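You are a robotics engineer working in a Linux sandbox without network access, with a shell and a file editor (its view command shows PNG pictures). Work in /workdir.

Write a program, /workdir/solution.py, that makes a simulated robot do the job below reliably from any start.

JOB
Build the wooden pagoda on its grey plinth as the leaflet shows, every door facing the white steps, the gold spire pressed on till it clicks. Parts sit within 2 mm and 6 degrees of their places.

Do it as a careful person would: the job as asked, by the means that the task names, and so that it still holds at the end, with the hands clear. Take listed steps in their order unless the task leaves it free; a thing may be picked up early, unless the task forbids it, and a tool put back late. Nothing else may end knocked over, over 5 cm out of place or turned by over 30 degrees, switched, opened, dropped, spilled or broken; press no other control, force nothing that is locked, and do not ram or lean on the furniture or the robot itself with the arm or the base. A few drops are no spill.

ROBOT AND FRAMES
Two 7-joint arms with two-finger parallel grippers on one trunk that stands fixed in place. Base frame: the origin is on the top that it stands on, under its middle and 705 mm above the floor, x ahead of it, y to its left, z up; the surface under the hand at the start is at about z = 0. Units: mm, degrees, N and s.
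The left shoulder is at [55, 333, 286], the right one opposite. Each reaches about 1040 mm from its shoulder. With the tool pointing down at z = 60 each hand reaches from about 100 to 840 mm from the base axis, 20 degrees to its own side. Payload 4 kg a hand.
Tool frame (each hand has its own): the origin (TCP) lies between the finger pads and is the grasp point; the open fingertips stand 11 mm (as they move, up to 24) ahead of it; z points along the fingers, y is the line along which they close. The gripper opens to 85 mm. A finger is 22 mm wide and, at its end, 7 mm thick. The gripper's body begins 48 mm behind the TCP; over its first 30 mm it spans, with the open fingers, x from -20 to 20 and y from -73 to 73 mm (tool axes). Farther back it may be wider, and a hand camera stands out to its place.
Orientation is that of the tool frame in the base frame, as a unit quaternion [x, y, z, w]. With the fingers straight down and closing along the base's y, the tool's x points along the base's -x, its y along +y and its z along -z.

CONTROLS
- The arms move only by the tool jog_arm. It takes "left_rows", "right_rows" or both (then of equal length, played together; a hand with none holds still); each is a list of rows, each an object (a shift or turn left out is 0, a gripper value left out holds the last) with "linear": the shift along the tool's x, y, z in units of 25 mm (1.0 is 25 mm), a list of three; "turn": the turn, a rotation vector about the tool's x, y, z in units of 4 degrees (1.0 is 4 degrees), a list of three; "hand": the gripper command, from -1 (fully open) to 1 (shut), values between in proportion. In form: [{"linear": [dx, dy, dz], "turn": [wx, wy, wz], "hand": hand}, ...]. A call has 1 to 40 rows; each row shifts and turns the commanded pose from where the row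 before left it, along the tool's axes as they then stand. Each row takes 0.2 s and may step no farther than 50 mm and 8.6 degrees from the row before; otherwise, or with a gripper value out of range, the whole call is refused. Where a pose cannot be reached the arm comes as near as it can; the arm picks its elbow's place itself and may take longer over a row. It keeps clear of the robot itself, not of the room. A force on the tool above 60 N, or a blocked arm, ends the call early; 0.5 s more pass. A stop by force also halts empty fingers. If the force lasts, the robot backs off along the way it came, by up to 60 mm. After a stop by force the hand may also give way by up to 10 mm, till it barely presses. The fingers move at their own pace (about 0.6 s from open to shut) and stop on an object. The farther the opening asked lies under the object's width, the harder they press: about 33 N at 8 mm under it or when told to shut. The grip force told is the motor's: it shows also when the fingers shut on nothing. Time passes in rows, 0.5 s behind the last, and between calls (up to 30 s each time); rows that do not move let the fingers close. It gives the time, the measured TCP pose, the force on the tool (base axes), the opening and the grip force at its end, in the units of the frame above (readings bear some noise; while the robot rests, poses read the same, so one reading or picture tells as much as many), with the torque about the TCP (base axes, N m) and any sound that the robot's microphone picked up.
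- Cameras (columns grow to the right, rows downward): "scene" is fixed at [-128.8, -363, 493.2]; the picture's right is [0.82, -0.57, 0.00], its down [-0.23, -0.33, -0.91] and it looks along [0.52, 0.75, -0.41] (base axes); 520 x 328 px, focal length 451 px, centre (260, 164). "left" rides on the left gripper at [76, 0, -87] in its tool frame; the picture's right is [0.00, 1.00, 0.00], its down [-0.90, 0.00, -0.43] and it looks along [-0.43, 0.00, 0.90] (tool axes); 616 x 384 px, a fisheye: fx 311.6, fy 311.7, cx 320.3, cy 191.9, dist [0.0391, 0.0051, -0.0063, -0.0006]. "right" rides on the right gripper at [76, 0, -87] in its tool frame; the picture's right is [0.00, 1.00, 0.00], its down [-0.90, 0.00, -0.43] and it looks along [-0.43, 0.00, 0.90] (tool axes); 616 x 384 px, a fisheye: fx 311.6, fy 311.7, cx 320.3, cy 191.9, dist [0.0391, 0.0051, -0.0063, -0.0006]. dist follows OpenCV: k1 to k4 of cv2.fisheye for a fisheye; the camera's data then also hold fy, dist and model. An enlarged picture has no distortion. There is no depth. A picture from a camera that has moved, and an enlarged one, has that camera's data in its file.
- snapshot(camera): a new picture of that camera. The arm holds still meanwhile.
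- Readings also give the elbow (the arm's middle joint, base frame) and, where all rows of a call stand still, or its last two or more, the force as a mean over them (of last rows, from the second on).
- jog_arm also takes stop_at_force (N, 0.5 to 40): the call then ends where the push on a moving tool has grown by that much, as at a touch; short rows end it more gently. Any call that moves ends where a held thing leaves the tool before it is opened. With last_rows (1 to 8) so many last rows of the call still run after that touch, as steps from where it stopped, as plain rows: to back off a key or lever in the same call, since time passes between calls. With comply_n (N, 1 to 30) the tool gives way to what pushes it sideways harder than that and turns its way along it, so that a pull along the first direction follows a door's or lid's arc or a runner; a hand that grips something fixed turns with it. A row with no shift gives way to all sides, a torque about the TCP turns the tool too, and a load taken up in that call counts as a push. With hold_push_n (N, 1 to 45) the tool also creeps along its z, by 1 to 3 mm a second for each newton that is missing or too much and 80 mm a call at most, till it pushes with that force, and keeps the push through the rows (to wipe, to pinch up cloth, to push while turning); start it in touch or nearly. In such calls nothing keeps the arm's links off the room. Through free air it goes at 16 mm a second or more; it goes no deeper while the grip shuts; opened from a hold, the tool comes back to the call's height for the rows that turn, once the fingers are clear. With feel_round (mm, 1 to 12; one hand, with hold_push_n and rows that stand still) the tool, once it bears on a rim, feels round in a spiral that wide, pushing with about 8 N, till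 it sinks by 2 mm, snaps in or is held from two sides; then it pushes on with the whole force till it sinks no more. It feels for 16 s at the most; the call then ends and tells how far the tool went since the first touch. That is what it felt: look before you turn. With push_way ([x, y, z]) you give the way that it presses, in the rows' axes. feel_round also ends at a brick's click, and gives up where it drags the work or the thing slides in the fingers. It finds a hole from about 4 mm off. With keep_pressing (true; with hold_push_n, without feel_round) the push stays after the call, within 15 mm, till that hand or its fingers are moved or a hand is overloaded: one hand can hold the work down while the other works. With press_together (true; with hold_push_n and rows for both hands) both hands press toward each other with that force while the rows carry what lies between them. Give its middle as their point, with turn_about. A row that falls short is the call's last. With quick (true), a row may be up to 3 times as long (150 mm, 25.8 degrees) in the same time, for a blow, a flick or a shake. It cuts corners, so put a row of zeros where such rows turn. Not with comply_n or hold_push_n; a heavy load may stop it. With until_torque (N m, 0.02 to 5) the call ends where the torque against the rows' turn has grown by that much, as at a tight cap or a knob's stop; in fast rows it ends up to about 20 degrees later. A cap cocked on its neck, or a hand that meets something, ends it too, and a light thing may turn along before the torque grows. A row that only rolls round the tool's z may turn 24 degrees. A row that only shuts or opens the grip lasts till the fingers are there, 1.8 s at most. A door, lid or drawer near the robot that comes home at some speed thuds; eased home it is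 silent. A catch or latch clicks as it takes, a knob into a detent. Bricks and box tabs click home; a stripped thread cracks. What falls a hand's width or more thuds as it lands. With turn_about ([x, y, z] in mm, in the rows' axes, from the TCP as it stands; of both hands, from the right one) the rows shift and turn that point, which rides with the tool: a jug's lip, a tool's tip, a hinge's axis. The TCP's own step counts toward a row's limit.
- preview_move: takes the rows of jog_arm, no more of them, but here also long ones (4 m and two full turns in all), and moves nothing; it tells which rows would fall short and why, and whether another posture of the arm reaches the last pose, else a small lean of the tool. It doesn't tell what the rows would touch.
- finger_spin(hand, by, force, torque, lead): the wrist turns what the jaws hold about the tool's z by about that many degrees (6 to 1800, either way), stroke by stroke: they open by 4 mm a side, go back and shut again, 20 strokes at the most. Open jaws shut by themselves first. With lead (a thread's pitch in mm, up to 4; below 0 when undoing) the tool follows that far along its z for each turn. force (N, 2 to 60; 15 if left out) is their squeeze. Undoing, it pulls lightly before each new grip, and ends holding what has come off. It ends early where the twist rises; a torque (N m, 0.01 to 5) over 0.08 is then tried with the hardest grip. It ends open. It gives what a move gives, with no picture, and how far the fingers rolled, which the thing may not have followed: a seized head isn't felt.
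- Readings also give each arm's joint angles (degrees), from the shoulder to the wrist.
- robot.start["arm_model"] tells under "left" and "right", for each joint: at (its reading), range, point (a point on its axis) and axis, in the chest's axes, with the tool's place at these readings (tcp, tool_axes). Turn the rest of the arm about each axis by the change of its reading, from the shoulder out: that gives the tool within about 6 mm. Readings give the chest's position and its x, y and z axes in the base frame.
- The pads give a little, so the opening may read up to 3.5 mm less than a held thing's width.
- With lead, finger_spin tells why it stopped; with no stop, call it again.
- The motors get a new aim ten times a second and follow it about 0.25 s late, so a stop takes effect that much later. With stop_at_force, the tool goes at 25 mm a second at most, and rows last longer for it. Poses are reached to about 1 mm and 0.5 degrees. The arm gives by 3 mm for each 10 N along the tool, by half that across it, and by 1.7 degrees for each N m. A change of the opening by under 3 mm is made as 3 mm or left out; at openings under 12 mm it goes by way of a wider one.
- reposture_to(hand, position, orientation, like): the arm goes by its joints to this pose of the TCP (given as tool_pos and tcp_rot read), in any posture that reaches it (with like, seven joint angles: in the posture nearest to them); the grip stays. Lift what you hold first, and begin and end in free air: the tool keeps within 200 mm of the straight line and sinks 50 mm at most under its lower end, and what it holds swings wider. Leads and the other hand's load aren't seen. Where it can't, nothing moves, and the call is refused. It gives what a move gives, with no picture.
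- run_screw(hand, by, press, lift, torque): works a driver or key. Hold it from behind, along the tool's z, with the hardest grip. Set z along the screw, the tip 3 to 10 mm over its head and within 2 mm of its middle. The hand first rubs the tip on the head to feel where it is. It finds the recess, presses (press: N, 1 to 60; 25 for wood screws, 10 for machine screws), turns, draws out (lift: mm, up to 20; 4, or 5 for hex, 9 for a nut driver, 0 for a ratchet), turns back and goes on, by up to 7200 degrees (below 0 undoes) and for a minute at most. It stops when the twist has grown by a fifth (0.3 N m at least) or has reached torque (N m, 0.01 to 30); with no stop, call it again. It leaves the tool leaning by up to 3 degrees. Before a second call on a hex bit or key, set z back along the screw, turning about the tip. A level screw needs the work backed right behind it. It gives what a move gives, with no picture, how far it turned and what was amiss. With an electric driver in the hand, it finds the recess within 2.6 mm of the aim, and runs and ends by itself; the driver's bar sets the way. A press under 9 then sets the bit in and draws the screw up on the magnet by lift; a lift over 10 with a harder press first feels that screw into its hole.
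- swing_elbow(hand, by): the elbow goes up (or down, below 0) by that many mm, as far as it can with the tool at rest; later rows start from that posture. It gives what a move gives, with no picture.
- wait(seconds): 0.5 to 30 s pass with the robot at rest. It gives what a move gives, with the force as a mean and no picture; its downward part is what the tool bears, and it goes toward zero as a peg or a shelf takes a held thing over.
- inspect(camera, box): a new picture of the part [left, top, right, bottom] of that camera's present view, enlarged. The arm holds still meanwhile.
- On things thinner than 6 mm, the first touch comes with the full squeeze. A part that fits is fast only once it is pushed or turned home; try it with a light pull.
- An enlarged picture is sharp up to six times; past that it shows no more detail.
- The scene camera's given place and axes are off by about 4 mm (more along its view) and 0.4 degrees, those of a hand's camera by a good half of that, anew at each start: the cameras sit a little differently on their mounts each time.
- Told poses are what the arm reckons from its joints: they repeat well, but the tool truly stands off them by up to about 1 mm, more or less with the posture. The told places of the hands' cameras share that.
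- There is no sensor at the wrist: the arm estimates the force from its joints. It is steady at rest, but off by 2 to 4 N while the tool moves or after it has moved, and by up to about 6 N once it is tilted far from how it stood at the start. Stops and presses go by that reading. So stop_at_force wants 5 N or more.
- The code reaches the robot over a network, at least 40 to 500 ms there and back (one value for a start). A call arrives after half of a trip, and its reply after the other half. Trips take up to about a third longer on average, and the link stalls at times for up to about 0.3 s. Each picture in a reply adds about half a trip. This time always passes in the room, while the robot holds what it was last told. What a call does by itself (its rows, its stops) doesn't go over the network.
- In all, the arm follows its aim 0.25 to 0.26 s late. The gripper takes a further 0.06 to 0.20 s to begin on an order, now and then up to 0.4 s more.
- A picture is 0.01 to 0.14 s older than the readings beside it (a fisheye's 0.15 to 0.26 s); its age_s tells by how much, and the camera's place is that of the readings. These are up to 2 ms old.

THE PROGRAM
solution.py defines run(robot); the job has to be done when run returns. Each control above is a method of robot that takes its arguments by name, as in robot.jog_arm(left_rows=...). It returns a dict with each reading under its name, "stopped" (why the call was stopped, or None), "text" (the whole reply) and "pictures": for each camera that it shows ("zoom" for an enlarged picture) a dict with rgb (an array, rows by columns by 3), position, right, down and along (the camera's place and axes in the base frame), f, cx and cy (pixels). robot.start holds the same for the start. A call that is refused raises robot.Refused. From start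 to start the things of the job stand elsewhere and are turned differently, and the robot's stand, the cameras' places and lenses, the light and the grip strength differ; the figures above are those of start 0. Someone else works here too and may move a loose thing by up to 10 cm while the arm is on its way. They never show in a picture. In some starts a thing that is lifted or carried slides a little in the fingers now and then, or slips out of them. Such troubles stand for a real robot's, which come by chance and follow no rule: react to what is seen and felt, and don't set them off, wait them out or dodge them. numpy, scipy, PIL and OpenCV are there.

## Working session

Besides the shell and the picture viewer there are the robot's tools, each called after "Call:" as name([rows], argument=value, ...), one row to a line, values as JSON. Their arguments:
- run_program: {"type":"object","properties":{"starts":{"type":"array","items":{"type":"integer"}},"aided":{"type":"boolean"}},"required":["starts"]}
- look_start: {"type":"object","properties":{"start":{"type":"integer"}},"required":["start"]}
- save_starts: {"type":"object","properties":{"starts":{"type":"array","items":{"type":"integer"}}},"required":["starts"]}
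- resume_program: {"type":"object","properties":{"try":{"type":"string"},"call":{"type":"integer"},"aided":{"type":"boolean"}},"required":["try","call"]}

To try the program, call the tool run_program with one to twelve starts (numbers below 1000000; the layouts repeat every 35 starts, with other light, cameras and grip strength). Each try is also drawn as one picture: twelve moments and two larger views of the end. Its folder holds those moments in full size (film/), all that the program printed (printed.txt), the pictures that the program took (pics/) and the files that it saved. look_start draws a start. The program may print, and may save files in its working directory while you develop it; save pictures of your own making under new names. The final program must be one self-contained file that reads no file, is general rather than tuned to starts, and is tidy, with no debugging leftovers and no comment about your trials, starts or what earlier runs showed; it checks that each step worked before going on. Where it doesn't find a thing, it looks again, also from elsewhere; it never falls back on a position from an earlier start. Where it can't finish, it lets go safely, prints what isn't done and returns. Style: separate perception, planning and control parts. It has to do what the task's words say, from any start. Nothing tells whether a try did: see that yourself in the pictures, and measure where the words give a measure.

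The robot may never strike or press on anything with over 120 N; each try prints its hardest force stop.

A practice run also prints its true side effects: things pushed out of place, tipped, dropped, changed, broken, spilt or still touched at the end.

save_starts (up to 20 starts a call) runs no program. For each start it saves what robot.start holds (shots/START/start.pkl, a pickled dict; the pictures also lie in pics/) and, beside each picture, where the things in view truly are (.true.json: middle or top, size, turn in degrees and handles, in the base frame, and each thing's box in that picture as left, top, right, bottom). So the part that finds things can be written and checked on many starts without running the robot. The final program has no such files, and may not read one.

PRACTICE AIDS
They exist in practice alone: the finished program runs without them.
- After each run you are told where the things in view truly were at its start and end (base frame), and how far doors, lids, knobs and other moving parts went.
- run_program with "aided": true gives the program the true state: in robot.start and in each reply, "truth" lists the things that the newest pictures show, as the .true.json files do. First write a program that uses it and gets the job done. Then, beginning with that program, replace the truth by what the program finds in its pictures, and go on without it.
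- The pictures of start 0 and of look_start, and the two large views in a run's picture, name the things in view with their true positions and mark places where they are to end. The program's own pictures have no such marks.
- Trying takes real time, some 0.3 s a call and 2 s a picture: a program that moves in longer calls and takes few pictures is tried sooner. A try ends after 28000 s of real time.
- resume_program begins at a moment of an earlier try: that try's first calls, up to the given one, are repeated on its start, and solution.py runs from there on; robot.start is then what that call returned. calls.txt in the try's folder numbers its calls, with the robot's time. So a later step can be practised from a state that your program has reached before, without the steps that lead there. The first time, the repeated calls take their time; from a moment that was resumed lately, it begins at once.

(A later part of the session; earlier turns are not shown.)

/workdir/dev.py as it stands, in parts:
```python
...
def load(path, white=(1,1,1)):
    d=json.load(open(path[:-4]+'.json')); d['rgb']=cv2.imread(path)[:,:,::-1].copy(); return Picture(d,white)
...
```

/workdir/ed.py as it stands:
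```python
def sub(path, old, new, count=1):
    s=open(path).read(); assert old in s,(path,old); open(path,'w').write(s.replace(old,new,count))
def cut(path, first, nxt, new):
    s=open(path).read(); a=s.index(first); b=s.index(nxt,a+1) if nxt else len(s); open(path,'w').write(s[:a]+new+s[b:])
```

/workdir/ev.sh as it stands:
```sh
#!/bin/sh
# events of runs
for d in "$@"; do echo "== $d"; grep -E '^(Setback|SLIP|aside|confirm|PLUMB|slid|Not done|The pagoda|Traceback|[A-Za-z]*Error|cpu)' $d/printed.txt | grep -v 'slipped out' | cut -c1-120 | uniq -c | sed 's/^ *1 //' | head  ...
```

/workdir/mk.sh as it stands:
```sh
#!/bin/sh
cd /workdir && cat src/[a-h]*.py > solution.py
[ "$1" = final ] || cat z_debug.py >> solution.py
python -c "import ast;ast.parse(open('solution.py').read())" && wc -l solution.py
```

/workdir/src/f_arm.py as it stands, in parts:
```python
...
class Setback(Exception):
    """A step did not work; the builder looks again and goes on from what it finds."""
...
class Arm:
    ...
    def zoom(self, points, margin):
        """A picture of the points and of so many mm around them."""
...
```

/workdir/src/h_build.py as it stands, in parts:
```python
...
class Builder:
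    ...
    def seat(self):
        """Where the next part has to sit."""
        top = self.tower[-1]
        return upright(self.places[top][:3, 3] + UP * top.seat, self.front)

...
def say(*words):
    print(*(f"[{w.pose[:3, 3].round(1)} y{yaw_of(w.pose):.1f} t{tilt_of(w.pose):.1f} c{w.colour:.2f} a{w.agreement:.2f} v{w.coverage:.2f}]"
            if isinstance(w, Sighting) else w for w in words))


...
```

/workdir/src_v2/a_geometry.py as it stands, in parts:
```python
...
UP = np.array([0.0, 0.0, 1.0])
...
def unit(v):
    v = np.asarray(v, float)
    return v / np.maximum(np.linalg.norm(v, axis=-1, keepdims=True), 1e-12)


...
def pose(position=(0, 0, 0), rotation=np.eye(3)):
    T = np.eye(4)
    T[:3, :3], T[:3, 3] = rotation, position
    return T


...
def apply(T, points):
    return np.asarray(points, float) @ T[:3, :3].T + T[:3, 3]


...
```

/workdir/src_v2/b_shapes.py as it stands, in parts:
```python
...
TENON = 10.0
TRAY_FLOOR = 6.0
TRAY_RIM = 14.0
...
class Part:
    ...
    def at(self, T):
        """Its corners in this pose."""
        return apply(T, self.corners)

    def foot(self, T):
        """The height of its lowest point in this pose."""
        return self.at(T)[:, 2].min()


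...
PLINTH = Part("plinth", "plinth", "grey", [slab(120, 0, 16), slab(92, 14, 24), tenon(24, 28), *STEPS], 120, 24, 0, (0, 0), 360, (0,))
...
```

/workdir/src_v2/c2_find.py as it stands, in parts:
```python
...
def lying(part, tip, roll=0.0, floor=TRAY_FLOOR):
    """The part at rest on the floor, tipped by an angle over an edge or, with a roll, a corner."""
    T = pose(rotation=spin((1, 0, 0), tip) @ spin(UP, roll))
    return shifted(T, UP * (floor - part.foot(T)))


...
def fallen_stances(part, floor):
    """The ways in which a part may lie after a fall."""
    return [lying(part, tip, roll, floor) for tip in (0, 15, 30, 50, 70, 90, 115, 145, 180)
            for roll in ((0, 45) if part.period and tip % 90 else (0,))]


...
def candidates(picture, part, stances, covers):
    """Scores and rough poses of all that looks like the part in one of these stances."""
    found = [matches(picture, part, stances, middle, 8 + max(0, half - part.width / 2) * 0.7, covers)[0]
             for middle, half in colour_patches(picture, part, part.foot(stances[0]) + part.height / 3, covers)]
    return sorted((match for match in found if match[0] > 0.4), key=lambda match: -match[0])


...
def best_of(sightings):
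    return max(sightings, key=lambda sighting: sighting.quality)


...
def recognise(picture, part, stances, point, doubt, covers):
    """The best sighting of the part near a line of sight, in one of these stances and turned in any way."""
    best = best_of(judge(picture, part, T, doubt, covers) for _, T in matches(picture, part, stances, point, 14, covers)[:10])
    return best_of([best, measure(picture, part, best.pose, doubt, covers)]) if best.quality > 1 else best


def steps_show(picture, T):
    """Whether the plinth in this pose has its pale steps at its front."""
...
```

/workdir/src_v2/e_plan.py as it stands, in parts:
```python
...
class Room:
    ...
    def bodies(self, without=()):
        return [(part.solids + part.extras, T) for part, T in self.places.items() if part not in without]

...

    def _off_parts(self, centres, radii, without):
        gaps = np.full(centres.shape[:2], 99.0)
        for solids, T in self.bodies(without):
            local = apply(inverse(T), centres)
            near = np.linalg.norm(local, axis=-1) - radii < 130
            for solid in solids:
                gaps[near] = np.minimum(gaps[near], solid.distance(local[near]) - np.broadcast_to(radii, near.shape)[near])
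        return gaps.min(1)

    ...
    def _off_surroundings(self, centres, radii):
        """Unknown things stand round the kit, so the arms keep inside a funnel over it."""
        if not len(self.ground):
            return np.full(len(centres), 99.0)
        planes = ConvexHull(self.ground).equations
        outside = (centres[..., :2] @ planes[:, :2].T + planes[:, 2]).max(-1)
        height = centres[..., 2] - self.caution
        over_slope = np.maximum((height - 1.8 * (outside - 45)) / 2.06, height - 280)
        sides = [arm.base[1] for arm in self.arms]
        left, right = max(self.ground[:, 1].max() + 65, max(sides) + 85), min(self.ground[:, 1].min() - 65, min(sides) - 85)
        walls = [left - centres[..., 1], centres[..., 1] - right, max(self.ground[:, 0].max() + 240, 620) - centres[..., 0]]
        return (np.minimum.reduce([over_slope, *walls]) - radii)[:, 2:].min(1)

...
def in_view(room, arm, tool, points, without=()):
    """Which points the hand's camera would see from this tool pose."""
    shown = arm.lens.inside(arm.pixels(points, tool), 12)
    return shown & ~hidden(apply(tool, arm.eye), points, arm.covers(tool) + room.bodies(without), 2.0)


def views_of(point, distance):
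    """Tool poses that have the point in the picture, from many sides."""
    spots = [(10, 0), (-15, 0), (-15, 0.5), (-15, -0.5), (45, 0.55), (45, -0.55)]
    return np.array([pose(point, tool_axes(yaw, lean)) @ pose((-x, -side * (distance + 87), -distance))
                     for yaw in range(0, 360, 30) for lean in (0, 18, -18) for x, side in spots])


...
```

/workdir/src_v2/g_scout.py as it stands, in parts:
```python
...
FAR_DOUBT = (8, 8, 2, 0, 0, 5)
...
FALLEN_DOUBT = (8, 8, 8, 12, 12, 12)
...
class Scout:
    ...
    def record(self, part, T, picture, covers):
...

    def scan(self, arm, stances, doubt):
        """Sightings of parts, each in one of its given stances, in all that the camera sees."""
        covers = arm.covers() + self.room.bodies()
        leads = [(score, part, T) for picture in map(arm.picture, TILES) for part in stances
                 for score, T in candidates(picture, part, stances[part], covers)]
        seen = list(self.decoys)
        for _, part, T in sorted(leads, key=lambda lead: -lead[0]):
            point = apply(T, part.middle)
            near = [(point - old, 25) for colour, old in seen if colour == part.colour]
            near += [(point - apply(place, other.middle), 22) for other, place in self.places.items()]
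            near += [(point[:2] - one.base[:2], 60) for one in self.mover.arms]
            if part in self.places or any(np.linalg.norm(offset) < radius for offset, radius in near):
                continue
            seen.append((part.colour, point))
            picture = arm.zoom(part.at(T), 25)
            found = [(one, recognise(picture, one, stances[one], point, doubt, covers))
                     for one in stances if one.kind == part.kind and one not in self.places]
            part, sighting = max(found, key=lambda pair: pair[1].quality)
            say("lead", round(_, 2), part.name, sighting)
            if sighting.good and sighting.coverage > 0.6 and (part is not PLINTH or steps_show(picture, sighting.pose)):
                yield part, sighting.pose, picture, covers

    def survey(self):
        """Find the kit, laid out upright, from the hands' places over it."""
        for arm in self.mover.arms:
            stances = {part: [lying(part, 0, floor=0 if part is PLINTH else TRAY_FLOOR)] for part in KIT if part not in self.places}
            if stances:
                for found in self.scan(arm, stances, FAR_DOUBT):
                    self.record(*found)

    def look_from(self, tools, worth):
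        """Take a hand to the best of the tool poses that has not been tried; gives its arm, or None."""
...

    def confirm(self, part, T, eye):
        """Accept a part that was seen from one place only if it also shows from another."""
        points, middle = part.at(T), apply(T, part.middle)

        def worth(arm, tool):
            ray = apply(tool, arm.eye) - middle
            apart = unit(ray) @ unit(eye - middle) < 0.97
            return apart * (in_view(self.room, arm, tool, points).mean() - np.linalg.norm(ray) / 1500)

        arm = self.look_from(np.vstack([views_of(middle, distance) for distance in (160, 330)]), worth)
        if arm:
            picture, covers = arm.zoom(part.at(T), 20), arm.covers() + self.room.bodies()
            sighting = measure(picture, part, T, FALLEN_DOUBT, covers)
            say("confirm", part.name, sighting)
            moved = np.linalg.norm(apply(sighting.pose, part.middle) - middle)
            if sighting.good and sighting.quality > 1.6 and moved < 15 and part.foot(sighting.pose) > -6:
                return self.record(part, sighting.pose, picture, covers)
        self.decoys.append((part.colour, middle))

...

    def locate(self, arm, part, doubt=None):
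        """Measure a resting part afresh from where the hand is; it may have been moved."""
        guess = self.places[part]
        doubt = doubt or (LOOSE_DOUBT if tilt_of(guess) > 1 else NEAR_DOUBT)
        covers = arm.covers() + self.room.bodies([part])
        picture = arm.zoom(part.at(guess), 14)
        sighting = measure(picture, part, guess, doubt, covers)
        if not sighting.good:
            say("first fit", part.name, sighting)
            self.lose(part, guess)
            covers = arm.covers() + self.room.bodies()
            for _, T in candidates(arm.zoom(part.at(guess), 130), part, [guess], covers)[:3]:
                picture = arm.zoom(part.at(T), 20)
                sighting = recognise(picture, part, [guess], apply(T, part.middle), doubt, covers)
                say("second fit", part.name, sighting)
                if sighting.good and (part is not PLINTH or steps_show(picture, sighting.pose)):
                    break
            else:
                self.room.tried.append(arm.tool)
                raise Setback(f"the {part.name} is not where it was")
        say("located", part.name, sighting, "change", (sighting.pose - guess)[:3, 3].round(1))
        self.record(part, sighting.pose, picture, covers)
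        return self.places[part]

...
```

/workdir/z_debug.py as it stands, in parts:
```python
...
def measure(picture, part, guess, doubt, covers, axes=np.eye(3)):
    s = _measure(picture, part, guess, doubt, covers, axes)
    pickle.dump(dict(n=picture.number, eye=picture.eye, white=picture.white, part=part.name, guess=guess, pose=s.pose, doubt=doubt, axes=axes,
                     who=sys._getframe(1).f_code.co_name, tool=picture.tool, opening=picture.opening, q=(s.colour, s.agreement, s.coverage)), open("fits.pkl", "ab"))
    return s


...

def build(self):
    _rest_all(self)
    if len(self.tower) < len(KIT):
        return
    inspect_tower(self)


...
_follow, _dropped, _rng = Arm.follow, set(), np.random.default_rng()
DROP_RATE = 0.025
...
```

View /workdir/runs/024_start68/film.png

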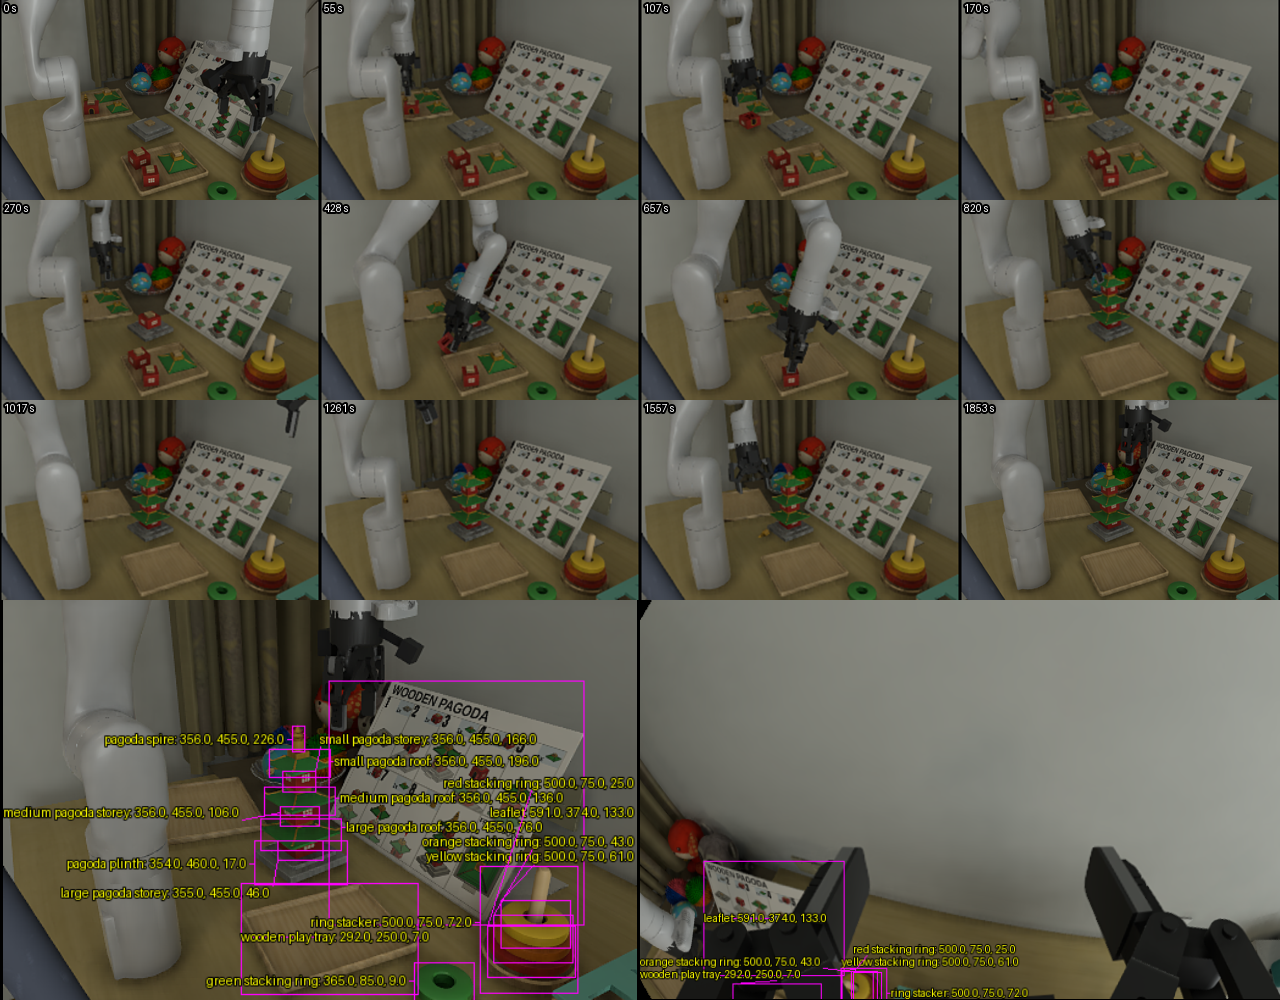

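```bash
cd /workdir && python - <<'E'
from ed import *
e='src/e_plan.py'
sub(e,'''    def _off_parts(self''','''    def outside(self, points):
        """How far the points lie outside the area from the robot out to the kit."""
        planes = ConvexHull(self.ground).equations
        return (points[..., :2] @ planes[:, :2].T + planes[:, 2]).max(-1)

    def _off_parts(self''')
sub(e,'''        planes = ConvexHull(self.ground).equations
        outside = (centres[..., :2] @ planes[:, :2].T + planes[:, 2]).max(-1)
        height = centres[..., 2] - self.caution
        over_slope = np.maximum((height - 1.8 * (outside - 45)) / 2.06, height - 280)
''','''        height = centres[..., 2] - self.caution
        over_slope = np.maximum((height - 1.8 * (self.outside(centres) - 45)) / 2.06, height - 280)
''')
g='src/g_scout.py'
sub(g,'''TILES =''','''FARTHEST_STRAY = 130    # mm outside the kit's area at which a lost part is still believed
TILES =''')
sub(g,'''            if part in self.places or any(np.linalg.norm(offset) < radius for offset, radius in near):
                continue
''','''            if part in self.places or any(np.linalg.norm(offset) < radius for offset, radius in near):
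                continue
            if part in self.room.traces and self.room.outside(point) > FARTHEST_STRAY:
                continue
''')
cut(g,'    def confirm(','    def locate(','''    def confirm(self, part, T, eye, stances):
        """Accept a part that was seen from one place only if it also shows there from another."""
        points, middle = part.at(T), apply(T, part.middle)

        def worth(arm, tool):
            ray = apply(tool, arm.eye) - middle
            apart = unit(ray) @ unit(eye - middle) < 0.97
            return apart * (in_view(self.room, arm, tool, points).mean() - np.linalg.norm(ray) / 1500)

        arm = self.look_from(np.vstack([views_of(middle, distance) for distance in (160, 330)]), worth)
        if arm:
            picture, covers = arm.zoom(part.at(T), 20), arm.covers() + self.room.bodies()
            sighting = best_of([measure(picture, part, T, FALLEN_DOUBT, covers),
                                recognise(picture, part, stances, middle, FALLEN_DOUBT, covers)])
            say("confirm", part.name, sighting)
            moved = np.linalg.norm(apply(sighting.pose, part.middle) - middle)
            if sighting.good and sighting.agreement > 0.85 and moved < 15 and part.foot(sighting.pose) > -6:
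                return self.record(part, sighting.pose, picture, covers)
        self.decoys.append((part.colour, middle))

    def leads(self, arm, part):
        """Sightings of a lost part from where the hand is, each with its eye and the stances it was sought in."""
        if part is PLINTH:
            ways = [[lying(part, 0, floor=0)]]
        else:
            ways = [fallen_stances(part, TRAY_FLOOR / 2)]
            seats = [apply(T, UP * other.seat) for other, T in self.places.items() if other is PLINTH or T[2, 3] > TRAY_RIM]
            if seats:
                top = max(seats, key=lambda seat: seat[2])
                ways.append([lying(part, tip, floor=top[2] + lift) for tip, lift in ((0, 0), (0, TENON), (15, 0))])
                points, covers = part.at(pose(top)), arm.covers() + self.room.bodies()
                if in_view(self.room, arm, arm.tool, points).mean() > 0.5:
                    picture = arm.zoom(points, 25)
                    sighting = recognise(picture, part, ways[-1], top + part.middle, FALLEN_DOUBT, covers)
                    say("on top", part.name, sighting)
                    if sighting.good:
                        yield sighting, picture.eye, ways[-1]
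        for stances in ways:
            for _, sighting, picture, _ in self.scan(arm, {part: stances}, FALLEN_DOUBT):
                yield sighting, picture.eye, stances

    def search(self, part):
        """Look for a part from one place after another, first where it was last."""
        trace = self.room.traces.get(part)
        lookouts = [] if trace is None else [(trace[:3, 3] * [1, 1, 0], distance) for distance in (220, 260, 400)]
        span = self.room.ground if len(self.room.ground) else np.array([[300, -450], [300, 450]])
        middle, half = (span.max(0) + span.min(0)) / 2, np.ptp(span, axis=0) / 2 + 40
        lookouts += [(np.array([*(middle + half * (x, y)), 0]), 420) for x in (0, 1, -1) for y in (0, 1, -1)]
        for point, distance in lookouts:
            patch = point + [(x, y, TRAY_RIM) for x in range(-120, 121, 40) for y in range(-120, 121, 40)]
            arm = self.look_from(views_of(point, distance), lambda one, T: in_view(self.room, one, T, patch).mean())
            for sighting, eye, stances in self.leads(arm, part) if arm else []:
                if sighting.agreement > 0.8:
                    self.confirm(part, sighting.pose, eye, stances)
                    break
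            if part in self.places:
                return
        self.decoys.clear()
        raise Setback(f"the {part.name} is nowhere to be seen")

''')
sub(g,"yield part, sighting.pose, picture, covers","yield part, sighting, picture, covers")
sub(g,'''                for found in self.scan(arm, stances, FAR_DOUBT):
                    self.record(*found)''','''                for part, sighting, picture, covers in self.scan(arm, stances, FAR_DOUBT):
                    self.record(part, sighting.pose, picture, covers)''')
E
./mk.sh; grep -n "DROP" z_debug.py; cat t12.py
```

```text
1952 solution.py
67:DROP_RATE = 0.025
71:    if self.load and not options and "truth" in self.robot.start and self.load.part not in _dropped and DROP_PARTS in self.load.part.name:
72:        hits = np.flatnonzero(_rng.uniform(size=len(tools)) < DROP_RATE)
79:            say("TEST DROP")
84:DROP_PARTS = ""
from dev import *
for d in sys.argv[1:]:
    if not os.path.exists(d+'/final.pkl'): continue
    z=zooms(d); print(d); R=list(recs(d+'/final.pkl'))
    for stage in sorted({r.get('stage',0) for r in R}):
      A=[];L=[]
      for r in R:
        if r.get('stage',0)!=stage: continue
        r['file']=z[r['n']]; pic=fpic(r); P=[raised(T,-r['places'][0][2,3]-0.7) for T in r['places']]; Q={}
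        for k in (6,4,2,0):
            covers=[(hand_solids(85),r['tool'])]+[(p.solids+p.extras,T) for j,(p,T) in enumerate(zip(KIT,P)) if j!=k]
            s=measure(pic,KIT[k],P[k],(3,3,1.5,0.01,0.01,3),covers); P[k]=s.pose; Q[k]=s
        off=np.array([P[k][:3,3] for k in (0,2,4,6)]); zz=off[:,2]-[0,58,118,178]; off=off[1:,:2]-off[0,:2]; A.append(off)
        L.append(unit(np.cross(UP,pic.eye-P[0][:3,3]))[:2])
        if '-v' in sys.argv: print(r['yaw'],r['arm'][0],' '.join(f'{o[0]:4.1f},{o[1]:4.1f}({Q[k].agreement:.1f})' for o,k in zip(off,(2,4,6))),zz)
      A=np.array(A);L=np.array(L)
      lat=np.linalg.lstsq(L,np.einsum('vki,vi->vk',A,L),rcond=None)[0].T
      print(stage,'mean',len(A),A.mean(0).ravel().round(1),'lateral',lat.ravel().round(1),'top',np.linalg.norm(lat[-1]).round(1),'scatter',A.std(0)[-1].round(1))
```

```bash
cd /workdir && python - <<'E'
from ed import *
g='src/g_scout.py'
cut(g,'    def scan(','    def survey(','''    def ruled_out(self, part, point, decoys):
        """Whether the part cannot have its middle at the point: something else is there, or it is too far out."""
        near = [(point - old, 25) for colour, old in decoys if colour == part.colour]
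        near += [(point - apply(place, other.middle), 22) for other, place in self.places.items()]
        near += [(point[:2] - one.base[:2], 60) for one in self.mover.arms]
        return (any(np.linalg.norm(offset) < radius for offset, radius in near)
                or part in self.room.traces and self.room.outside(point) > FARTHEST_STRAY)

    def scan(self, arm, stances, doubt):
        """Sightings of parts, each in one of its given stances, in all that the camera sees."""
        covers = arm.covers() + self.room.bodies()
        leads = [(score, part, T) for picture in map(arm.picture, TILES) for part in stances
                 for score, T in candidates(picture, part, stances[part], covers)]
        seen = list(self.decoys)
        for _, part, T in sorted(leads, key=lambda lead: -lead[0]):
            point = apply(T, part.middle)
            if part in self.places or self.ruled_out(part, point, seen):
                continue
            seen.append((part.colour, point))
            picture = arm.zoom(part.at(T), 25)
            found = [(one, recognise(picture, one, stances[one], point, doubt, covers))
                     for one in stances if one.kind == part.kind and one not in self.places]
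            part, sighting = max(found, key=lambda pair: pair[1].quality)
            say("lead", part.name, sighting)
            if sighting.good and sighting.coverage > 0.6 and (part is not PLINTH or steps_show(picture, sighting.pose)):
                yield part, sighting, picture, covers

''')
cut(g,'    def leads(','    def search(','''    def leads(self, arm, part):
        """Sightings of a lost part, on the tower or round it; each with its eye and the stances it was sought in."""
        ways = [[lying(part, 0, floor=0)] if part is PLINTH else fallen_stances(part, TRAY_FLOOR / 2)]
        seats = [apply(T, UP * other.seat) for other, T in self.places.items() if other is PLINTH or T[2, 3] > TRAY_RIM]
        if seats and part is not PLINTH:
            top = max(seats, key=lambda seat: seat[2])
            ways.append([lying(part, tip, floor=top[2] + lift) for tip, lift in ((0, 0), (0, TENON), (15, 0))])
            points, middle = part.at(pose(top)), top + part.middle
            if in_view(self.room, arm, arm.tool, points).mean() > 0.5 and not self.ruled_out(part, middle, self.decoys):
                picture = arm.zoom(points, 25)
                sighting = recognise(picture, part, ways[1], middle, FALLEN_DOUBT, arm.covers() + self.room.bodies())
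                say("on top", part.name, sighting)
                if sighting.good and np.linalg.norm(apply(sighting.pose, part.middle) - middle) < 25:
                    yield sighting, picture.eye, ways[1]
        for stances in ways:
            for _, sighting, picture, _ in self.scan(arm, {part: stances}, FALLEN_DOUBT):
                yield sighting, picture.eye, stances

''')
sub('z_debug.py',"hits = np.flatnonzero(_rng.uniform(size=len(tools)) < DROP_RATE)","""over = np.array([np.linalg.norm((T @ self.load.grip - _B[0].seat())[:2, 3]) < 25 for T in tools])
        hits = np.flatnonzero(_rng.uniform(size=len(tools)) < np.where(over, DROP_OVER, DROP_RATE))""")
sub('z_debug.py',"DROP_RATE = 0.025","DROP_RATE, DROP_OVER = 0.0, 0.2")
sub('z_debug.py',"def build(self):\n","_B = []\n\n\ndef build(self):\n    _B.append(self)\n")
E
./mk.sh; sed -i 's/^for d in "$@"; do echo "== $d"; grep -E .^(Setback|/&on top|/' ev.sh; cat ev.sh
```

```text
1957 solution.py
#!/bin/sh
# events of runs
for d in "$@"; do echo "== $d"; grep -E '^(Setback|on top|SLIP|aside|confirm|PLUMB|slid|Not done|The pagoda|Traceback|[A-Za-z]*Error|cpu)' $d/printed.txt | grep -v 'slipped out' | cut -c1-120 | uniq -c | sed 's/^ *1 //' | head -${N:-40}; done
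```

Call:
run_program(starts=[70,71,72,73], aided=true)

```text
start 70: the program ran to its end; ended at 449 s after 234 calls; force stops 0; side effects: none; picture: runs/025_start70/film.png
truly, at the start (base frame, mm): pagoda plinth middle [318.0, 366.0, 17.0], turned -15.0 degrees; large pagoda storey middle [179.0, 549.0, 28.0], turned 2.0 degrees; large pagoda roof middle [235.0, 683.0, 24.0], turned -72.0 degrees; medium pagoda storey middle [182.0, 201.0, 28.0], turned -166.0 degrees; medium pagoda roof middle [286.0, 172.0, 24.0], turned -87.0 degrees; small pagoda storey middle [191.0, 118.0, 28.0], turned -98.0 degrees; small pagoda roof middle [279.0, 560.0, 24.0], turned -70.0 degrees; pagoda spire middle [146.0, 639.0, 26.0], turned -78.0 degrees; yellow stacking ring middle [450.0, -25.0, 61.0], turned -90.0 degrees; orange stacking ring middle [450.0, -25.0, 43.0], turned -90.0 degrees; red stacking ring middle [450.0, -25.0, 25.0], turned -90.0 degrees; green stacking ring middle [315.0, -15.0, 9.0], turned -90.0 degrees; ring stacker middle [450.0, -25.0, 72.0], turned -90.0 degrees; wooden play tray middle [242.0, 168.0, 7.0], turned -84.0 degrees; blue stacking ring middle [235.0, -70.0, 9.0], turned -90.0 degrees; red cube block middle [280.0, -140.0, 16.0], turned -90.0 degrees
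truly, at the end (base frame, mm): pagoda plinth middle [318.0, 366.0, 17.0], turned -15.0 degrees; large pagoda storey middle [320.0, 371.0, 46.0], turned -15.0 degrees; large pagoda roof middle [320.0, 371.0, 76.0], turned 74.0 degrees; medium pagoda storey middle [320.0, 371.0, 106.0], turned -17.0 degrees; medium pagoda roof middle [187.0, 277.0, 20.0], turned 49.0 degrees; small pagoda storey middle [191.0, 118.0, 28.0], turned -98.0 degrees; small pagoda roof middle [279.0, 560.0, 24.0], turned -70.0 degrees; pagoda spire middle [146.0, 639.0, 26.0], turned -78.0 degrees
truly, parts that move: shape sorter lid turns from 0 (shut) to 115 (open) degrees: -0 at the start, -0 to -0 on the way, -0 at the end; top grey drawer slides from 0 (shut) to 296 (open) mm: 0 at the start, 0 to 0 on the way, 0 at the end
roof as it lies.
lead medium roof [[183.  272.8  34.5] y49.1 t154.1 c1.00 a1.00 v1.00]
confirm medium roof [[182.2 273.3  33.4] y-131.2 t154.5 c1.00 a1.00 v1.00]
Setback: no hand can take the medium roof as it lies.
lead medium roof [[183.2 273.8  34.4] y-132.7 t154.7 c1.00 a1.00 v1.00]
confirm medium roof [[182.5 272.5  33.9] y139.1 t154.4 c1.00 a1.00 v1.00]
Setback: no hand can take the medium roof as it lies.
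Not done: the medium roof, the small storey, the small roof, the spire.
cpu 197

start 71: the program ran to its end; ended at 3468 s after 1208 calls; force stops 0; side effects: pagoda spire on the floor; picture: runs/025_start71/film.png
truly, at the start (base frame, mm): pagoda plinth middle [310.0, -35.0, 17.0], turned 61.0 degrees; large pagoda storey middle [213.0, 199.0, 28.0], turned -14.0 degrees; large pagoda roof middle [304.0, 313.0, 24.0], turned -88.0 degrees; medium pagoda storey middle [260.0, -227.0, 28.0], turned -172.0 degrees; medium pagoda roof middle [360.0, -267.0, 24.0], turned -93.0 degrees; small pagoda storey middle [260.0, -311.0, 28.0], turned -104.0 degrees; small pagoda roof middle [312.0, 182.0, 24.0], turned -86.0 degrees; pagoda spire middle [206.0, 295.0, 26.0], turned -94.0 degrees; teal fish ball middle [478.0, 284.0, 52.0], turned -90.0 degrees; green and orange spiky ball middle [579.0, 269.0, 59.0], turned 11.0 degrees; leaflet middle [602.0, -125.0, 133.0], turned -87.0 degrees; pink and blue spiky ball middle [535.0, 369.0, 59.0], turned 13.0 degrees; clear scalloped dish middle [531.0, 308.0, 15.0], turned -90.0 degrees; grey plush raccoon middle [719.0, 226.0, 90.0]; wooden play tray middle [316.0, -267.0, 7.0], turned -90.0 degrees; red plush dog middle [717.0, 406.0, 103.0]
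truly, at the end (base frame, mm): pagoda plinth middle [310.0, -35.0, 17.0], turned 61.0 degrees; large pagoda storey middle [306.0, -33.0, 46.0], turned 61.0 degrees; large pagoda roof middle [306.0, -33.0, 76.0], turned -30.0 degrees; medium pagoda storey middle [306.0, -33.0, 106.0], turned 60.0 degrees; medium pagoda roof middle [306.0, -32.0, 136.0], turned -30.0 degrees; small pagoda roof middle [306.0, -33.0, 196.0], turned 149.0 degrees; pagoda spire middle [-117.0, 373.0, -685.0], turned -95.0 degrees; curtain middle [532.0, 544.0, 681.0], its own corners [[800.0, 584.0, 9.0], [304.0, 438.0, 9.0], [340.0, 454.0, 1655.0], [793.0, 585.0, 1655.0]], 2% lying open
120.0 t26.5 c0.49 a0.47 v0.68]
on top spire [[320.4 -32.  213.4] y53.0 t11.1 c0.83 a0.38 v1.00]
lead spire [[ 493.5 -282.4  208.6] y172.9 t21.3 c0.55 a0.37 v1.00]
lead spire [[ 410.2 -374.7  210.4] y5.1 t18.4 c0.43 a0.56 v0.38]
on top spire [[303.5 -43.9 189.6] y153.3 t60.1 c0.98 a0.48 v0.43]
on top spire [[309.6 -40.9 215.9] y-3.1 t17.2 c0.82 a0.40 v1.00]
lead spire [[234.9 451.6  11.4] y-105.4 t67.3 c0.26 a0.76 v1.00]
Setback: the spire is nowhere to be seen.
Not done: the spire.
cpu 2689

start 72: the program ran to its end; ended at 661 s after 380 calls; force stops 1, the hardest at 63 N; side effects: none; picture: runs/025_start72/film.png
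truly, at the start (base frame, mm): pagoda plinth middle [203.0, 488.0, 17.0], turned -162.0 degrees; large pagoda storey middle [189.0, 712.0, 28.0], turned -14.0 degrees; large pagoda roof middle [279.0, 826.0, 24.0], turned -88.0 degrees; medium pagoda storey middle [199.0, 337.0, 28.0], turned -176.0 degrees; medium pagoda roof middle [296.0, 290.0, 24.0], turned -97.0 degrees; small pagoda storey middle [193.0, 253.0, 28.0], turned -108.0 degrees; small pagoda roof middle [289.0, 695.0, 24.0], turned -86.0 degrees; pagoda spire middle [182.0, 808.0, 26.0], turned -94.0 degrees; shape sorter lid middle [413.0, -65.0, 89.0], turned to -0.0 degrees (shut 0.0, open 115.0); yellow stacking ring middle [450.0, 125.0, 61.0], turned -90.0 degrees; orange stacking ring middle [450.0, 125.0, 43.0], turned -90.0 degrees; shape sorter box middle [415.0, -65.0, 43.0], turned -90.0 degrees; red stacking ring middle [450.0, 125.0, 25.0], turned -90.0 degrees; red cube block middle [280.0, 10.0, 16.0], turned -90.0 degrees; ring stacker middle [450.0, 125.0, 72.0], turned -90.0 degrees; green stacking ring middle [315.0, 135.0, 9.0], turned -90.0 degrees
truly, at the end (base frame, mm): pagoda plinth middle [203.0, 488.0, 17.0], turned -162.0 degrees; large pagoda storey middle [204.0, 484.0, 46.0], turned -162.0 degrees; large pagoda roof middle [205.0, 484.0, 76.0], turned -72.0 degrees; medium pagoda storey middle [205.0, 484.0, 106.0], turned -162.0 degrees; medium pagoda roof middle [205.0, 485.0, 136.0], turned -72.0 degrees; small pagoda storey middle [205.0, 485.0, 166.0], turned -162.0 degrees; small pagoda roof middle [205.0, 485.0, 196.0], turned -162.0 degrees; pagoda spire middle [205.0, 485.0, 226.0], turned -135.0 degrees; wooden play tray middle [252.0, 293.0,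 7.0], turned -94.0 degrees; leaflet middle [525.0, 431.0, 133.0], turned -83.0 degrees; green stacking ring middle [315.0, 135.0, 9.0], turned -90.0 degrees; yellow stacking ring middle [450.0, 125.0, 61.0], turned -90.0 degrees; orange stacking ring middle [450.0, 125.0, 43.0], turned -90.0 degrees; blue stacking ring middle [235.0, 80.0, 9.0], turned -90.0 degrees; red stacking ring middle [450.0, 125.0, 25.0], turned -90.0 degrees; ring stacker middle [450.0, 125.0, 72.0], turned -90.0 degrees
truly, parts that move: shape sorter lid turns from 0 (shut) to 115 (open) degrees: -0 at the start, -0 to -0 on the way, -0 at the end; music box crank turns from 0 (shut) to 360 (open) degrees: -0 at the start, -0 to -0 on the way, -0 at the end; music box drum turns from 0 (shut) to 360 (open) degrees: -0 at the start, -0 to -0 on the way, -0 at the end; small spray bottle trigger turns from 0 (shut) to 20 (open) degrees: -0 at the start, -0 to -0 on the way, -0 at the end; left birch drawer slides from 0 (shut) to 304 (open) mm: 0 at the start, 0 to 0 on the way, 0 at the end

located small roof [[205.6 483.5 176.6] y-161.9 t0.1 c0.92 a0.96 v0.71] change [ 1.8 -1.6 -0.4]
offset [[205.  482.8  -1. ] y-162.6 t0.0 c1.00 a0.98 v0.42] [[205.7 483.3 176.5] y-161.9 t0.0 c0.91 a1.00 v0.71]
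located small roof [[203.9 487.  176.5] y-161.9 t0.1 c0.98 a0.91 v0.72] change [-1.7  3.5 -0.1]
offset [[203.8 485.9  -1.1] y-162.5 t0.0 c0.98 a0.97 v0.35] [[203.5 487.1 176.2] y-161.9 t0.0 c0.98 a0.96 v0.72]
PLUMB [0.2 0.9 0. ]
SEATED spire [0. 0. 0.] 0.0
The pagoda is built.
cpu 123

start 73: the program ran to its end; ended at 841 s after 448 calls; force stops 0; side effects: dish was pushed out of place; picture: runs/025_start73/film.png
truly, at the start (base frame, mm): pagoda plinth middle [226.0, 309.0, 17.0], turned -66.0 degrees; large pagoda storey middle [227.0, 585.0, 28.0], turned -17.0 degrees; large pagoda roof middle [324.0, 693.0, 24.0], turned -91.0 degrees; medium pagoda storey middle [237.0, 165.0, 28.0], turned -172.0 degrees; medium pagoda roof middle [337.0, 125.0, 24.0], turned -93.0 degrees; small pagoda storey middle [237.0, 81.0, 28.0], turned -104.0 degrees; small pagoda roof middle [325.0, 562.0, 24.0], turned -89.0 degrees; pagoda spire middle [226.0, 681.0, 26.0], turned -97.0 degrees; yellow stacking ring middle [500.0, -25.0, 61.0], turned -90.0 degrees; orange stacking ring middle [500.0, -25.0, 43.0], turned -90.0 degrees; green stacking ring middle [365.0, -15.0, 9.0], turned -90.0 degrees; red stacking ring middle [500.0, -25.0, 25.0], turned -90.0 degrees; ring stacker middle [500.0, -25.0, 72.0], turned -90.0 degrees; wooden play tray middle [293.0, 125.0, 7.0], turned -90.0 degrees; blue stacking ring middle [285.0, -70.0, 9.0], turned -90.0 degrees; red cube block middle [330.0, -140.0, 16.0], turned -90.0 degrees
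truly, at the end (base frame, mm): pagoda plinth middle [226.0, 309.0, 17.0], turned -66.0 degrees; large pagoda storey middle [230.0, 311.0, 46.0], turned -66.0 degrees; large pagoda roof middle [230.0, 311.0, 76.0], turned 115.0 degrees; medium pagoda storey middle [230.0, 311.0, 106.0], turned -65.0 degrees; medium pagoda roof middle [319.0, 262.0, 20.0], turned -156.0 degrees; small pagoda storey middle [237.0, 80.0, 28.0], turned -104.0 degrees; small pagoda roof middle [325.0, 562.0, 24.0], turned -89.0 degrees; pagoda spire middle [226.0, 681.0, 26.0], turned -97.0 degrees
truly, parts that move: shape sorter lid turns from 0 (shut) to 115 (open) degrees: -0 at the start, -0 to -0 on the way, -0 at the end; top grey drawer slides from 0 (shut) to 296 (open) mm: 0 at the start, 0 to 0 on the way, 0 at the end; middle grey drawer slides from 0 (shut) to 296 (open) mm: 0 at the start, 0 to 0 on the way, 0 at the end; music box drum turns from 0 (shut) to 360 (open) degrees: -0 at the start, -0 to -0 on the way, -0 at the end; music box crank turns from 0 (shut) to 360 (open) degrees: -0 at the start, -0 to -0 on the way, -0 at the end
0.67 a0.28 v0.90]
lead medium roof [[328.1 267.3  33.7] y-62.5 t144.7 c1.00 a0.96 v0.90]
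confirm medium roof [[327.3 266.7  32.7] y-61.8 t146.0 c1.00 a0.99 v0.92]
Setback: no hand can take the medium roof as it lies.
lead medium roof [[326.7 266.3  31.8] y-64.3 t145.7 c1.00 a0.93 v0.90]
confirm medium roof [[328.2 267.1  33.1] y-61.8 t144.8 c1.00 a0.99 v0.90]
Setback: no hand can take the medium roof as it lies.
Not done: the medium roof, the small storey, the small roof, the spire.
cpu 299
```

```bash
cd /workdir && N=25 ./ev.sh runs/025_start7[023]; grep -n -B12 -A6 'reply.*\(60 N\|force on the tool\)' runs/025_start72/printed.txt | cut -c1-220 | head -60
```

```text
== runs/025_start70
SLIP large storey [316. 392.  79.]
on top large storey [[328.1 360.1  20.1] y74.6 t10.4 c0.00 a0.24 v0.87]
confirm large storey [[295.  444.2  11.3] y75.7 t28.8 c0.96 a0.99 v0.99]
SLIP large roof [307. 382.  93.]
on top large roof [[320.4 381.7  69.7] y41.8 t24.0 c0.19 a0.20 v0.99]
confirm large roof [[263.1 414.7  25.1] y-105.5 t36.3 c0.97 a0.92 v0.89]
SLIP medium roof [275. 350. 167.]
on top medium roof [[327.1 368.1  90.5] y74.5 t0.2 c0.94 a0.95 v0.61]
confirm medium roof [[182.5 271.9  33.8] y49.2 t154.9 c1.00 a1.00 v1.00]
Setback: no hand can take the medium roof as it lies.
on top medium roof [[325.7 359.2  81.8] y74.6 t13.4 c0.99 a0.83 v0.54]
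confirm medium roof [[182.6 271.1  33.9] y49.9 t154.7 c0.98 a1.00 v1.00]
Setback: no hand can take the medium roof as it lies.
confirm medium roof [[182.7 272.5  34. ] y137.3 t155.0 c1.00 a1.00 v1.00]
Setback: no hand can take the medium roof as it lies.
confirm medium roof [[182.7 271.7  34.2] y-132.3 t155.1 c1.00 a1.00 v1.00]
Setback: no hand can take the medium roof as it lies.
on top medium roof [[323.  329.9 126.4] y-87.2 t19.4 c0.20 a0.18 v1.00]
confirm medium roof [[181.4 271.3  33.2] y-130.3 t154.9 c0.99 a1.00 v1.00]
Setback: no hand can take the medium roof as it lies.
confirm medium roof [[182.2 273.3  33.4] y-131.2 t154.5 c1.00 a1.00 v1.00]
Setback: no hand can take the medium roof as it lies.
confirm medium roof [[182.5 272.5  33.9] y139.1 t154.4 c1.00 a1.00 v1.00]
Setback: no hand can take the medium roof as it lies.
Not done: the medium roof, the small storey, the small roof, the spire.
== runs/025_start72
SLIP large storey [191. 498.  69.]
on top large storey [[186.  504.9  30.2] y-163.8 t7.1 c0.27 a0.43 v1.00]
confirm large storey [[189.2 513.4  25.1] y-90.5 t18.3 c0.99 a0.99 v0.99]
aside large storey [190. 712.   5.] -104 0
SLIP large roof [204. 483.  89.]
on top large roof [[201.  484.4  64.2] y-70.3 t11.1 c0.98 a0.97 v1.00]
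confirm large roof [[201.3 483.9  64.6] y109.8 t11.0 c0.93 a1.00 v1.00]
SLIP medium roof [205. 484. 149.]
on top medium roof [[203.8 484.9 117.5] y18.8 t0.3 c0.88 a0.94 v1.00]
confirm medium roof [[203.3 484.9 117.1] y18.8 t0.4 c0.74 a1.00 v1.00]
SLIP small storey [207. 502. 178.]
on top small storey [[194.4 489.5 147.4] y87.6 t21.7 c0.00 a0.29 v1.00]
confirm small storey [[308.2 590.8  16.9] y-82.8 t90.5 c0.75 a0.99 v1.00]
aside small storey [295. 841.  25.] 129 90
aside small storey [279. 827.  12.] -58 20
SLIP small roof [206. 484. 209.]
on top small roof [[203.9 484.9 178.1] y107.7 t0.7 c0.97 a0.97 v1.00]
confirm small roof [[202.3 485.6 177.2] y17.4 t0.1 c0.96 a0.92 v1.00]
PLUMB [0.2 0.9 0. ]
The pagoda is built.
cpu 123
== runs/025_start73
SLIP large storey [249. 319.  83.]
on top large storey [[242.6 323.8  30.3] y-76.2 t19.4 c0.00 a0.23 v0.98]
confirm large storey [[396.4 344.7  41.4] y-81.9 t179.5 c1.00 a0.97 v1.00]
      2 aside large storey [232. 563.  33.] -78 90
aside large storey [249. 582.  33.] -6 90
aside large storey [228. 586.  14.] -18 20
SLIP large roof [227. 294.  97.]
on top large roof [[232.1 291.9  76. ] y-160.5 t26.9 c0.28 a0.22 v0.92]
on top large roof [[242.7 307.5  50.9] y17.2 t12.9 c0.06 a0.41 v0.98]
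on top large roof [[249.  304.4  66.1] y-6.3 t11.4 c0.19 a0.20 v1.00]
on top large roof [[234.8 307.4  67.3] y-164.9 t17.8 c0.21 a0.25 v1.00]
on top large roof [[235.2 329.4  65.2] y107.0 t12.0 c0.04 a0.37 v0.95]
on top large roof [[259.1 298.7  71.5] y-69.0 t21.5 c0.06 a0.46 v1.00]
on top large roof [[221.5 286.7  70.1] y-153.1 t8.6 c0.61 a0.34 v0.87]
confirm large roof [[232.6 260.1  36.5] y22.7 t48.8 c0.77 a0.99 v1.00]
SLIP medium storey [232. 313.  86.]
on top medium storey [[232.6 310.3  83.5] y-65.7 t0.2 c0.98 a1.00 v1.00]
confirm medium storey [[231.5 311.1  81.4] y-65.6 t0.2 c0.97 a1.00 v1.00]
SLIP medium roof [237. 299. 156.]
on top medium roof [[233.  321.2  90.9] y25.0 t0.3 c0.95 a0.98 v0.50]
confirm medium roof [[352.2 254.4  30.5] y-45.7 t137.6 c1.00 a1.00 v1.00]
Setback: no hand can take the medium roof as it lies.
confirm medium roof [[352.1 256.8  30.5] y-46.2 t137.6 c0.99 a0.98 v1.00]
Setback: no hand can take the medium roof as it lies.
confirm medium roof [[328.1 267.7  32.8] y-60.4 t145.3 c1.00 a1.00 v0.91]
25-  reply 76.6 None stopped in row 3 (left hand): the held thing left the tool; the commanded pose is now the measured one
26-on top large storey [[186.  504.9  30.2] y-163.8 t7.1 c0.27 a0.43 v1.00]
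27-lead large storey [[189.8 512.4  25. ] y-90.6 t18.2 c0.99 a1.00 v0.94]
28-confirm large storey [[189.2 513.4  25.1] y-90.5 t18.3 c0.99 a0.99 v0.99]
29-walls large storey [None, None, None, None]
30-plan large storey left lean 0
31-located large storey [[188.6 513.8  25.1] y-90.6 t18.2 c0.97 a1.00 v0.99] change [-0.7  0.4  0. ]
32-walls large storey [None, None, None, None]
33-before closing [[188.7 513.2  25.8] y-90.7 t18.2 c0.75 a1.00 v0.99] change [ 0.1 -0.6  0.7]
34-held large storey [[188.4 513.4  55.5] y-90.7 t18.2 c0.82 a1.00 v0.87] change [0.3 0.5 0.2] [-0.  -0.1  0.1]
35-aside large storey [190. 712.   5.] -104 0
36-held large storey [[190.6 712.2  39.4] y-104.1 t0.1 c0.72 a1.00 v0.88] change [-0.  0.  0.] [-0.  -0.1 -0.1]
37:  reply 122.1 None stopped in row 9 (left hand): the force on the tool changed by as much as was asked; the commanded pose now lies on the row's line, as far along as the tool got
38-located large storey [[190.6 712.7   3.7] y-104.2 t0.2 c0.97 a1.00 v1.00] change [-0.5  0.6 -1.3]
39-walls large storey [None, None, None, 'door']
40-plan large storey left lean -14
41-located large storey [[190.1 713.5   4.9] y165.9 t0.1 c0.93 a1.00 v1.00] change [-0.5  0.8  1.3]
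42-walls large storey ['door', 'window', 'window', 'window']
43-before closing [[190.2 713.8   5.6] y165.8 t0.1 c0.74 a1.00 v1.00] change [0.  0.3 0.7]
44-held large storey [[190.3 713.3  35.3] y165.8 t0.2 c0.84 a1.00 v0.86] change [0.9 1.  0.3] [-0.2 -0.   0. ]
45-view [-39. -40. -31.]
46-located plinth [[203.6 483.9  -0.3] y-162.4 t0.2 c1.00 a0.90 v0.84] change [-0.1 -0.2 -0.3]
47-held large storey [[162.2 513.4  64.3] y-162.8 t0.1 c0.89 a1.00 v0.86] change [-0.   0.1  0.1] [-0.1  0.  -0.1]
48-held large storey [[203.  484.4  43.7] y-162.3 t0.3 c0.91 a1.00 v0.86] change [ 0.  0. -0.] [-0.  0.  0.]
49-hover error [ 0.01 -0.39 11.56]
50:  reply 155.6 None stopped in row 13 (left hand): the force on the tool changed by as much as was asked; the commanded pose now lies on the row's line, as far along as the tool got
51-lowered large storey [ 0.23 -0.32 -0.54]
52-located large storey [[203.7 484.6  22.3] y-162.7 t0.3 c0.95 a1.00 v0.86] change [ 0.1  1.3 -1.3]
53-walls large storey ['door', 'window', 'window', 'window']
54-SEATED large storey [ 0.1  0.7 -1.4] -0.3
55-plan large roof left lean -7
56-located large roof [[278.1 826.8   4.8] y2.0 t0.1 c0.99 a0.90 v1.00] change [-2.7 -4.1  1.8]
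--
66-on top large roof [[201.  484.4  64.2] y-70.3 t11.1 c0.98 a0.97 v1.00]
67-confirm large roof [[201.3 483.9  64.6] y109.8 t11.0 c0.93 a1.00 v1.00]
68-plan large roof left lean -21
69-located large roof [[201.5 483.9  64.8] y109.8 t11.0 c0.95 a1.00 v1.00] change [ 0.2 -0.1  0.2]
70-before closing [[201.4 483.8  64.6] y109.8 t11.0 c0.96 a0.99 v0.86] change [-0.  -0.  -0.2]
71-held large roof [[201.4 483.2  94. ] y109.8 t11.1 c0.96 a0.97 v0.81] change [ 0.5  1.3 -0.1] [-0.1 -0.   0.1]
72-view [-65. 100. -44.]
73-located large storey [[203.3 484.4  22.3] y-162.4 t0.0 c0.93 a1.00 v0.73] change [-0.4  0.6  0. ]
74-walls large storey ['door', 'window', 'window', 'window']
75-held large roof [[189.3 375.9 121.4] y107.1 t0.4 c0.98 a0.99 v0.81] change [-0.1 -0.   0.1] [ 0.  0. -0.]
76-held large roof [[203.5 483.9  76.2] y107.7 t0.4 c0.98 a0.98 v0.80] change [ 0.1  0.  -0. ] [-0.  0. -0.]
77-hover error [ 1.1  -0.98 11.75]
78:  reply 223.9 None stopped in row 11 (left hand): the force on the tool changed by as much as was asked; the commanded pose now lies on the row's line, as far along as the tool got
79-lowered large roof [ 0.12 -0.54  0.89]
80-located large roof [[203.5 484.5  56.9] y107.5 t0.2 c0.95 a1.00 v1.00] change [ 0.   0.2 -1. ]
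81-SEATED large roof [0.2 0.1 0.7] -0.1
82-located medium storey [[197.8 335.8   4. ] y3.6 t0.1 c0.68 a1.00 v1.00] change [-0.5 -3.6  1.2]
83-walls medium storey [None, 'window', 'door', None]
84-plan medium storey left lean -28
85-located medium storey [[197.6 337.7   4.8] y-176.3 t0.0 c0.82 a1.00 v1.00] change [-0.2  1.9  0.9]
86-walls medium storey ['door', 'window', 'window', 'window']
87-before closing [[197.4 337.5   5.2] y-176.3 t0.1 c0.72 a0.99 v1.00] change [-0.3 -0.2  0.4]
88-held medium storey [[198.  337.6  35.4] y-176.4 t0.4 c0.85 a1.00 v0.82] change [ 0.4  1.1 -0.6] [-0.3 -0.   0.1]
89-view [-45. -40. -21.]
90-located large roof [[203.6 484.5  57.4] y-162.5 t0.3 c0.87 a0.99 v1.00] change [ 0.1 -0.   0.4]
91-held medium storey [[163.1 515.  122.2] y-163.1 t0.3 c0.85 a1.00 v0.82] change [-0.1 -0.  -0.1] [ 0.1 -0.5  0.1]
92-TEST DROP
```

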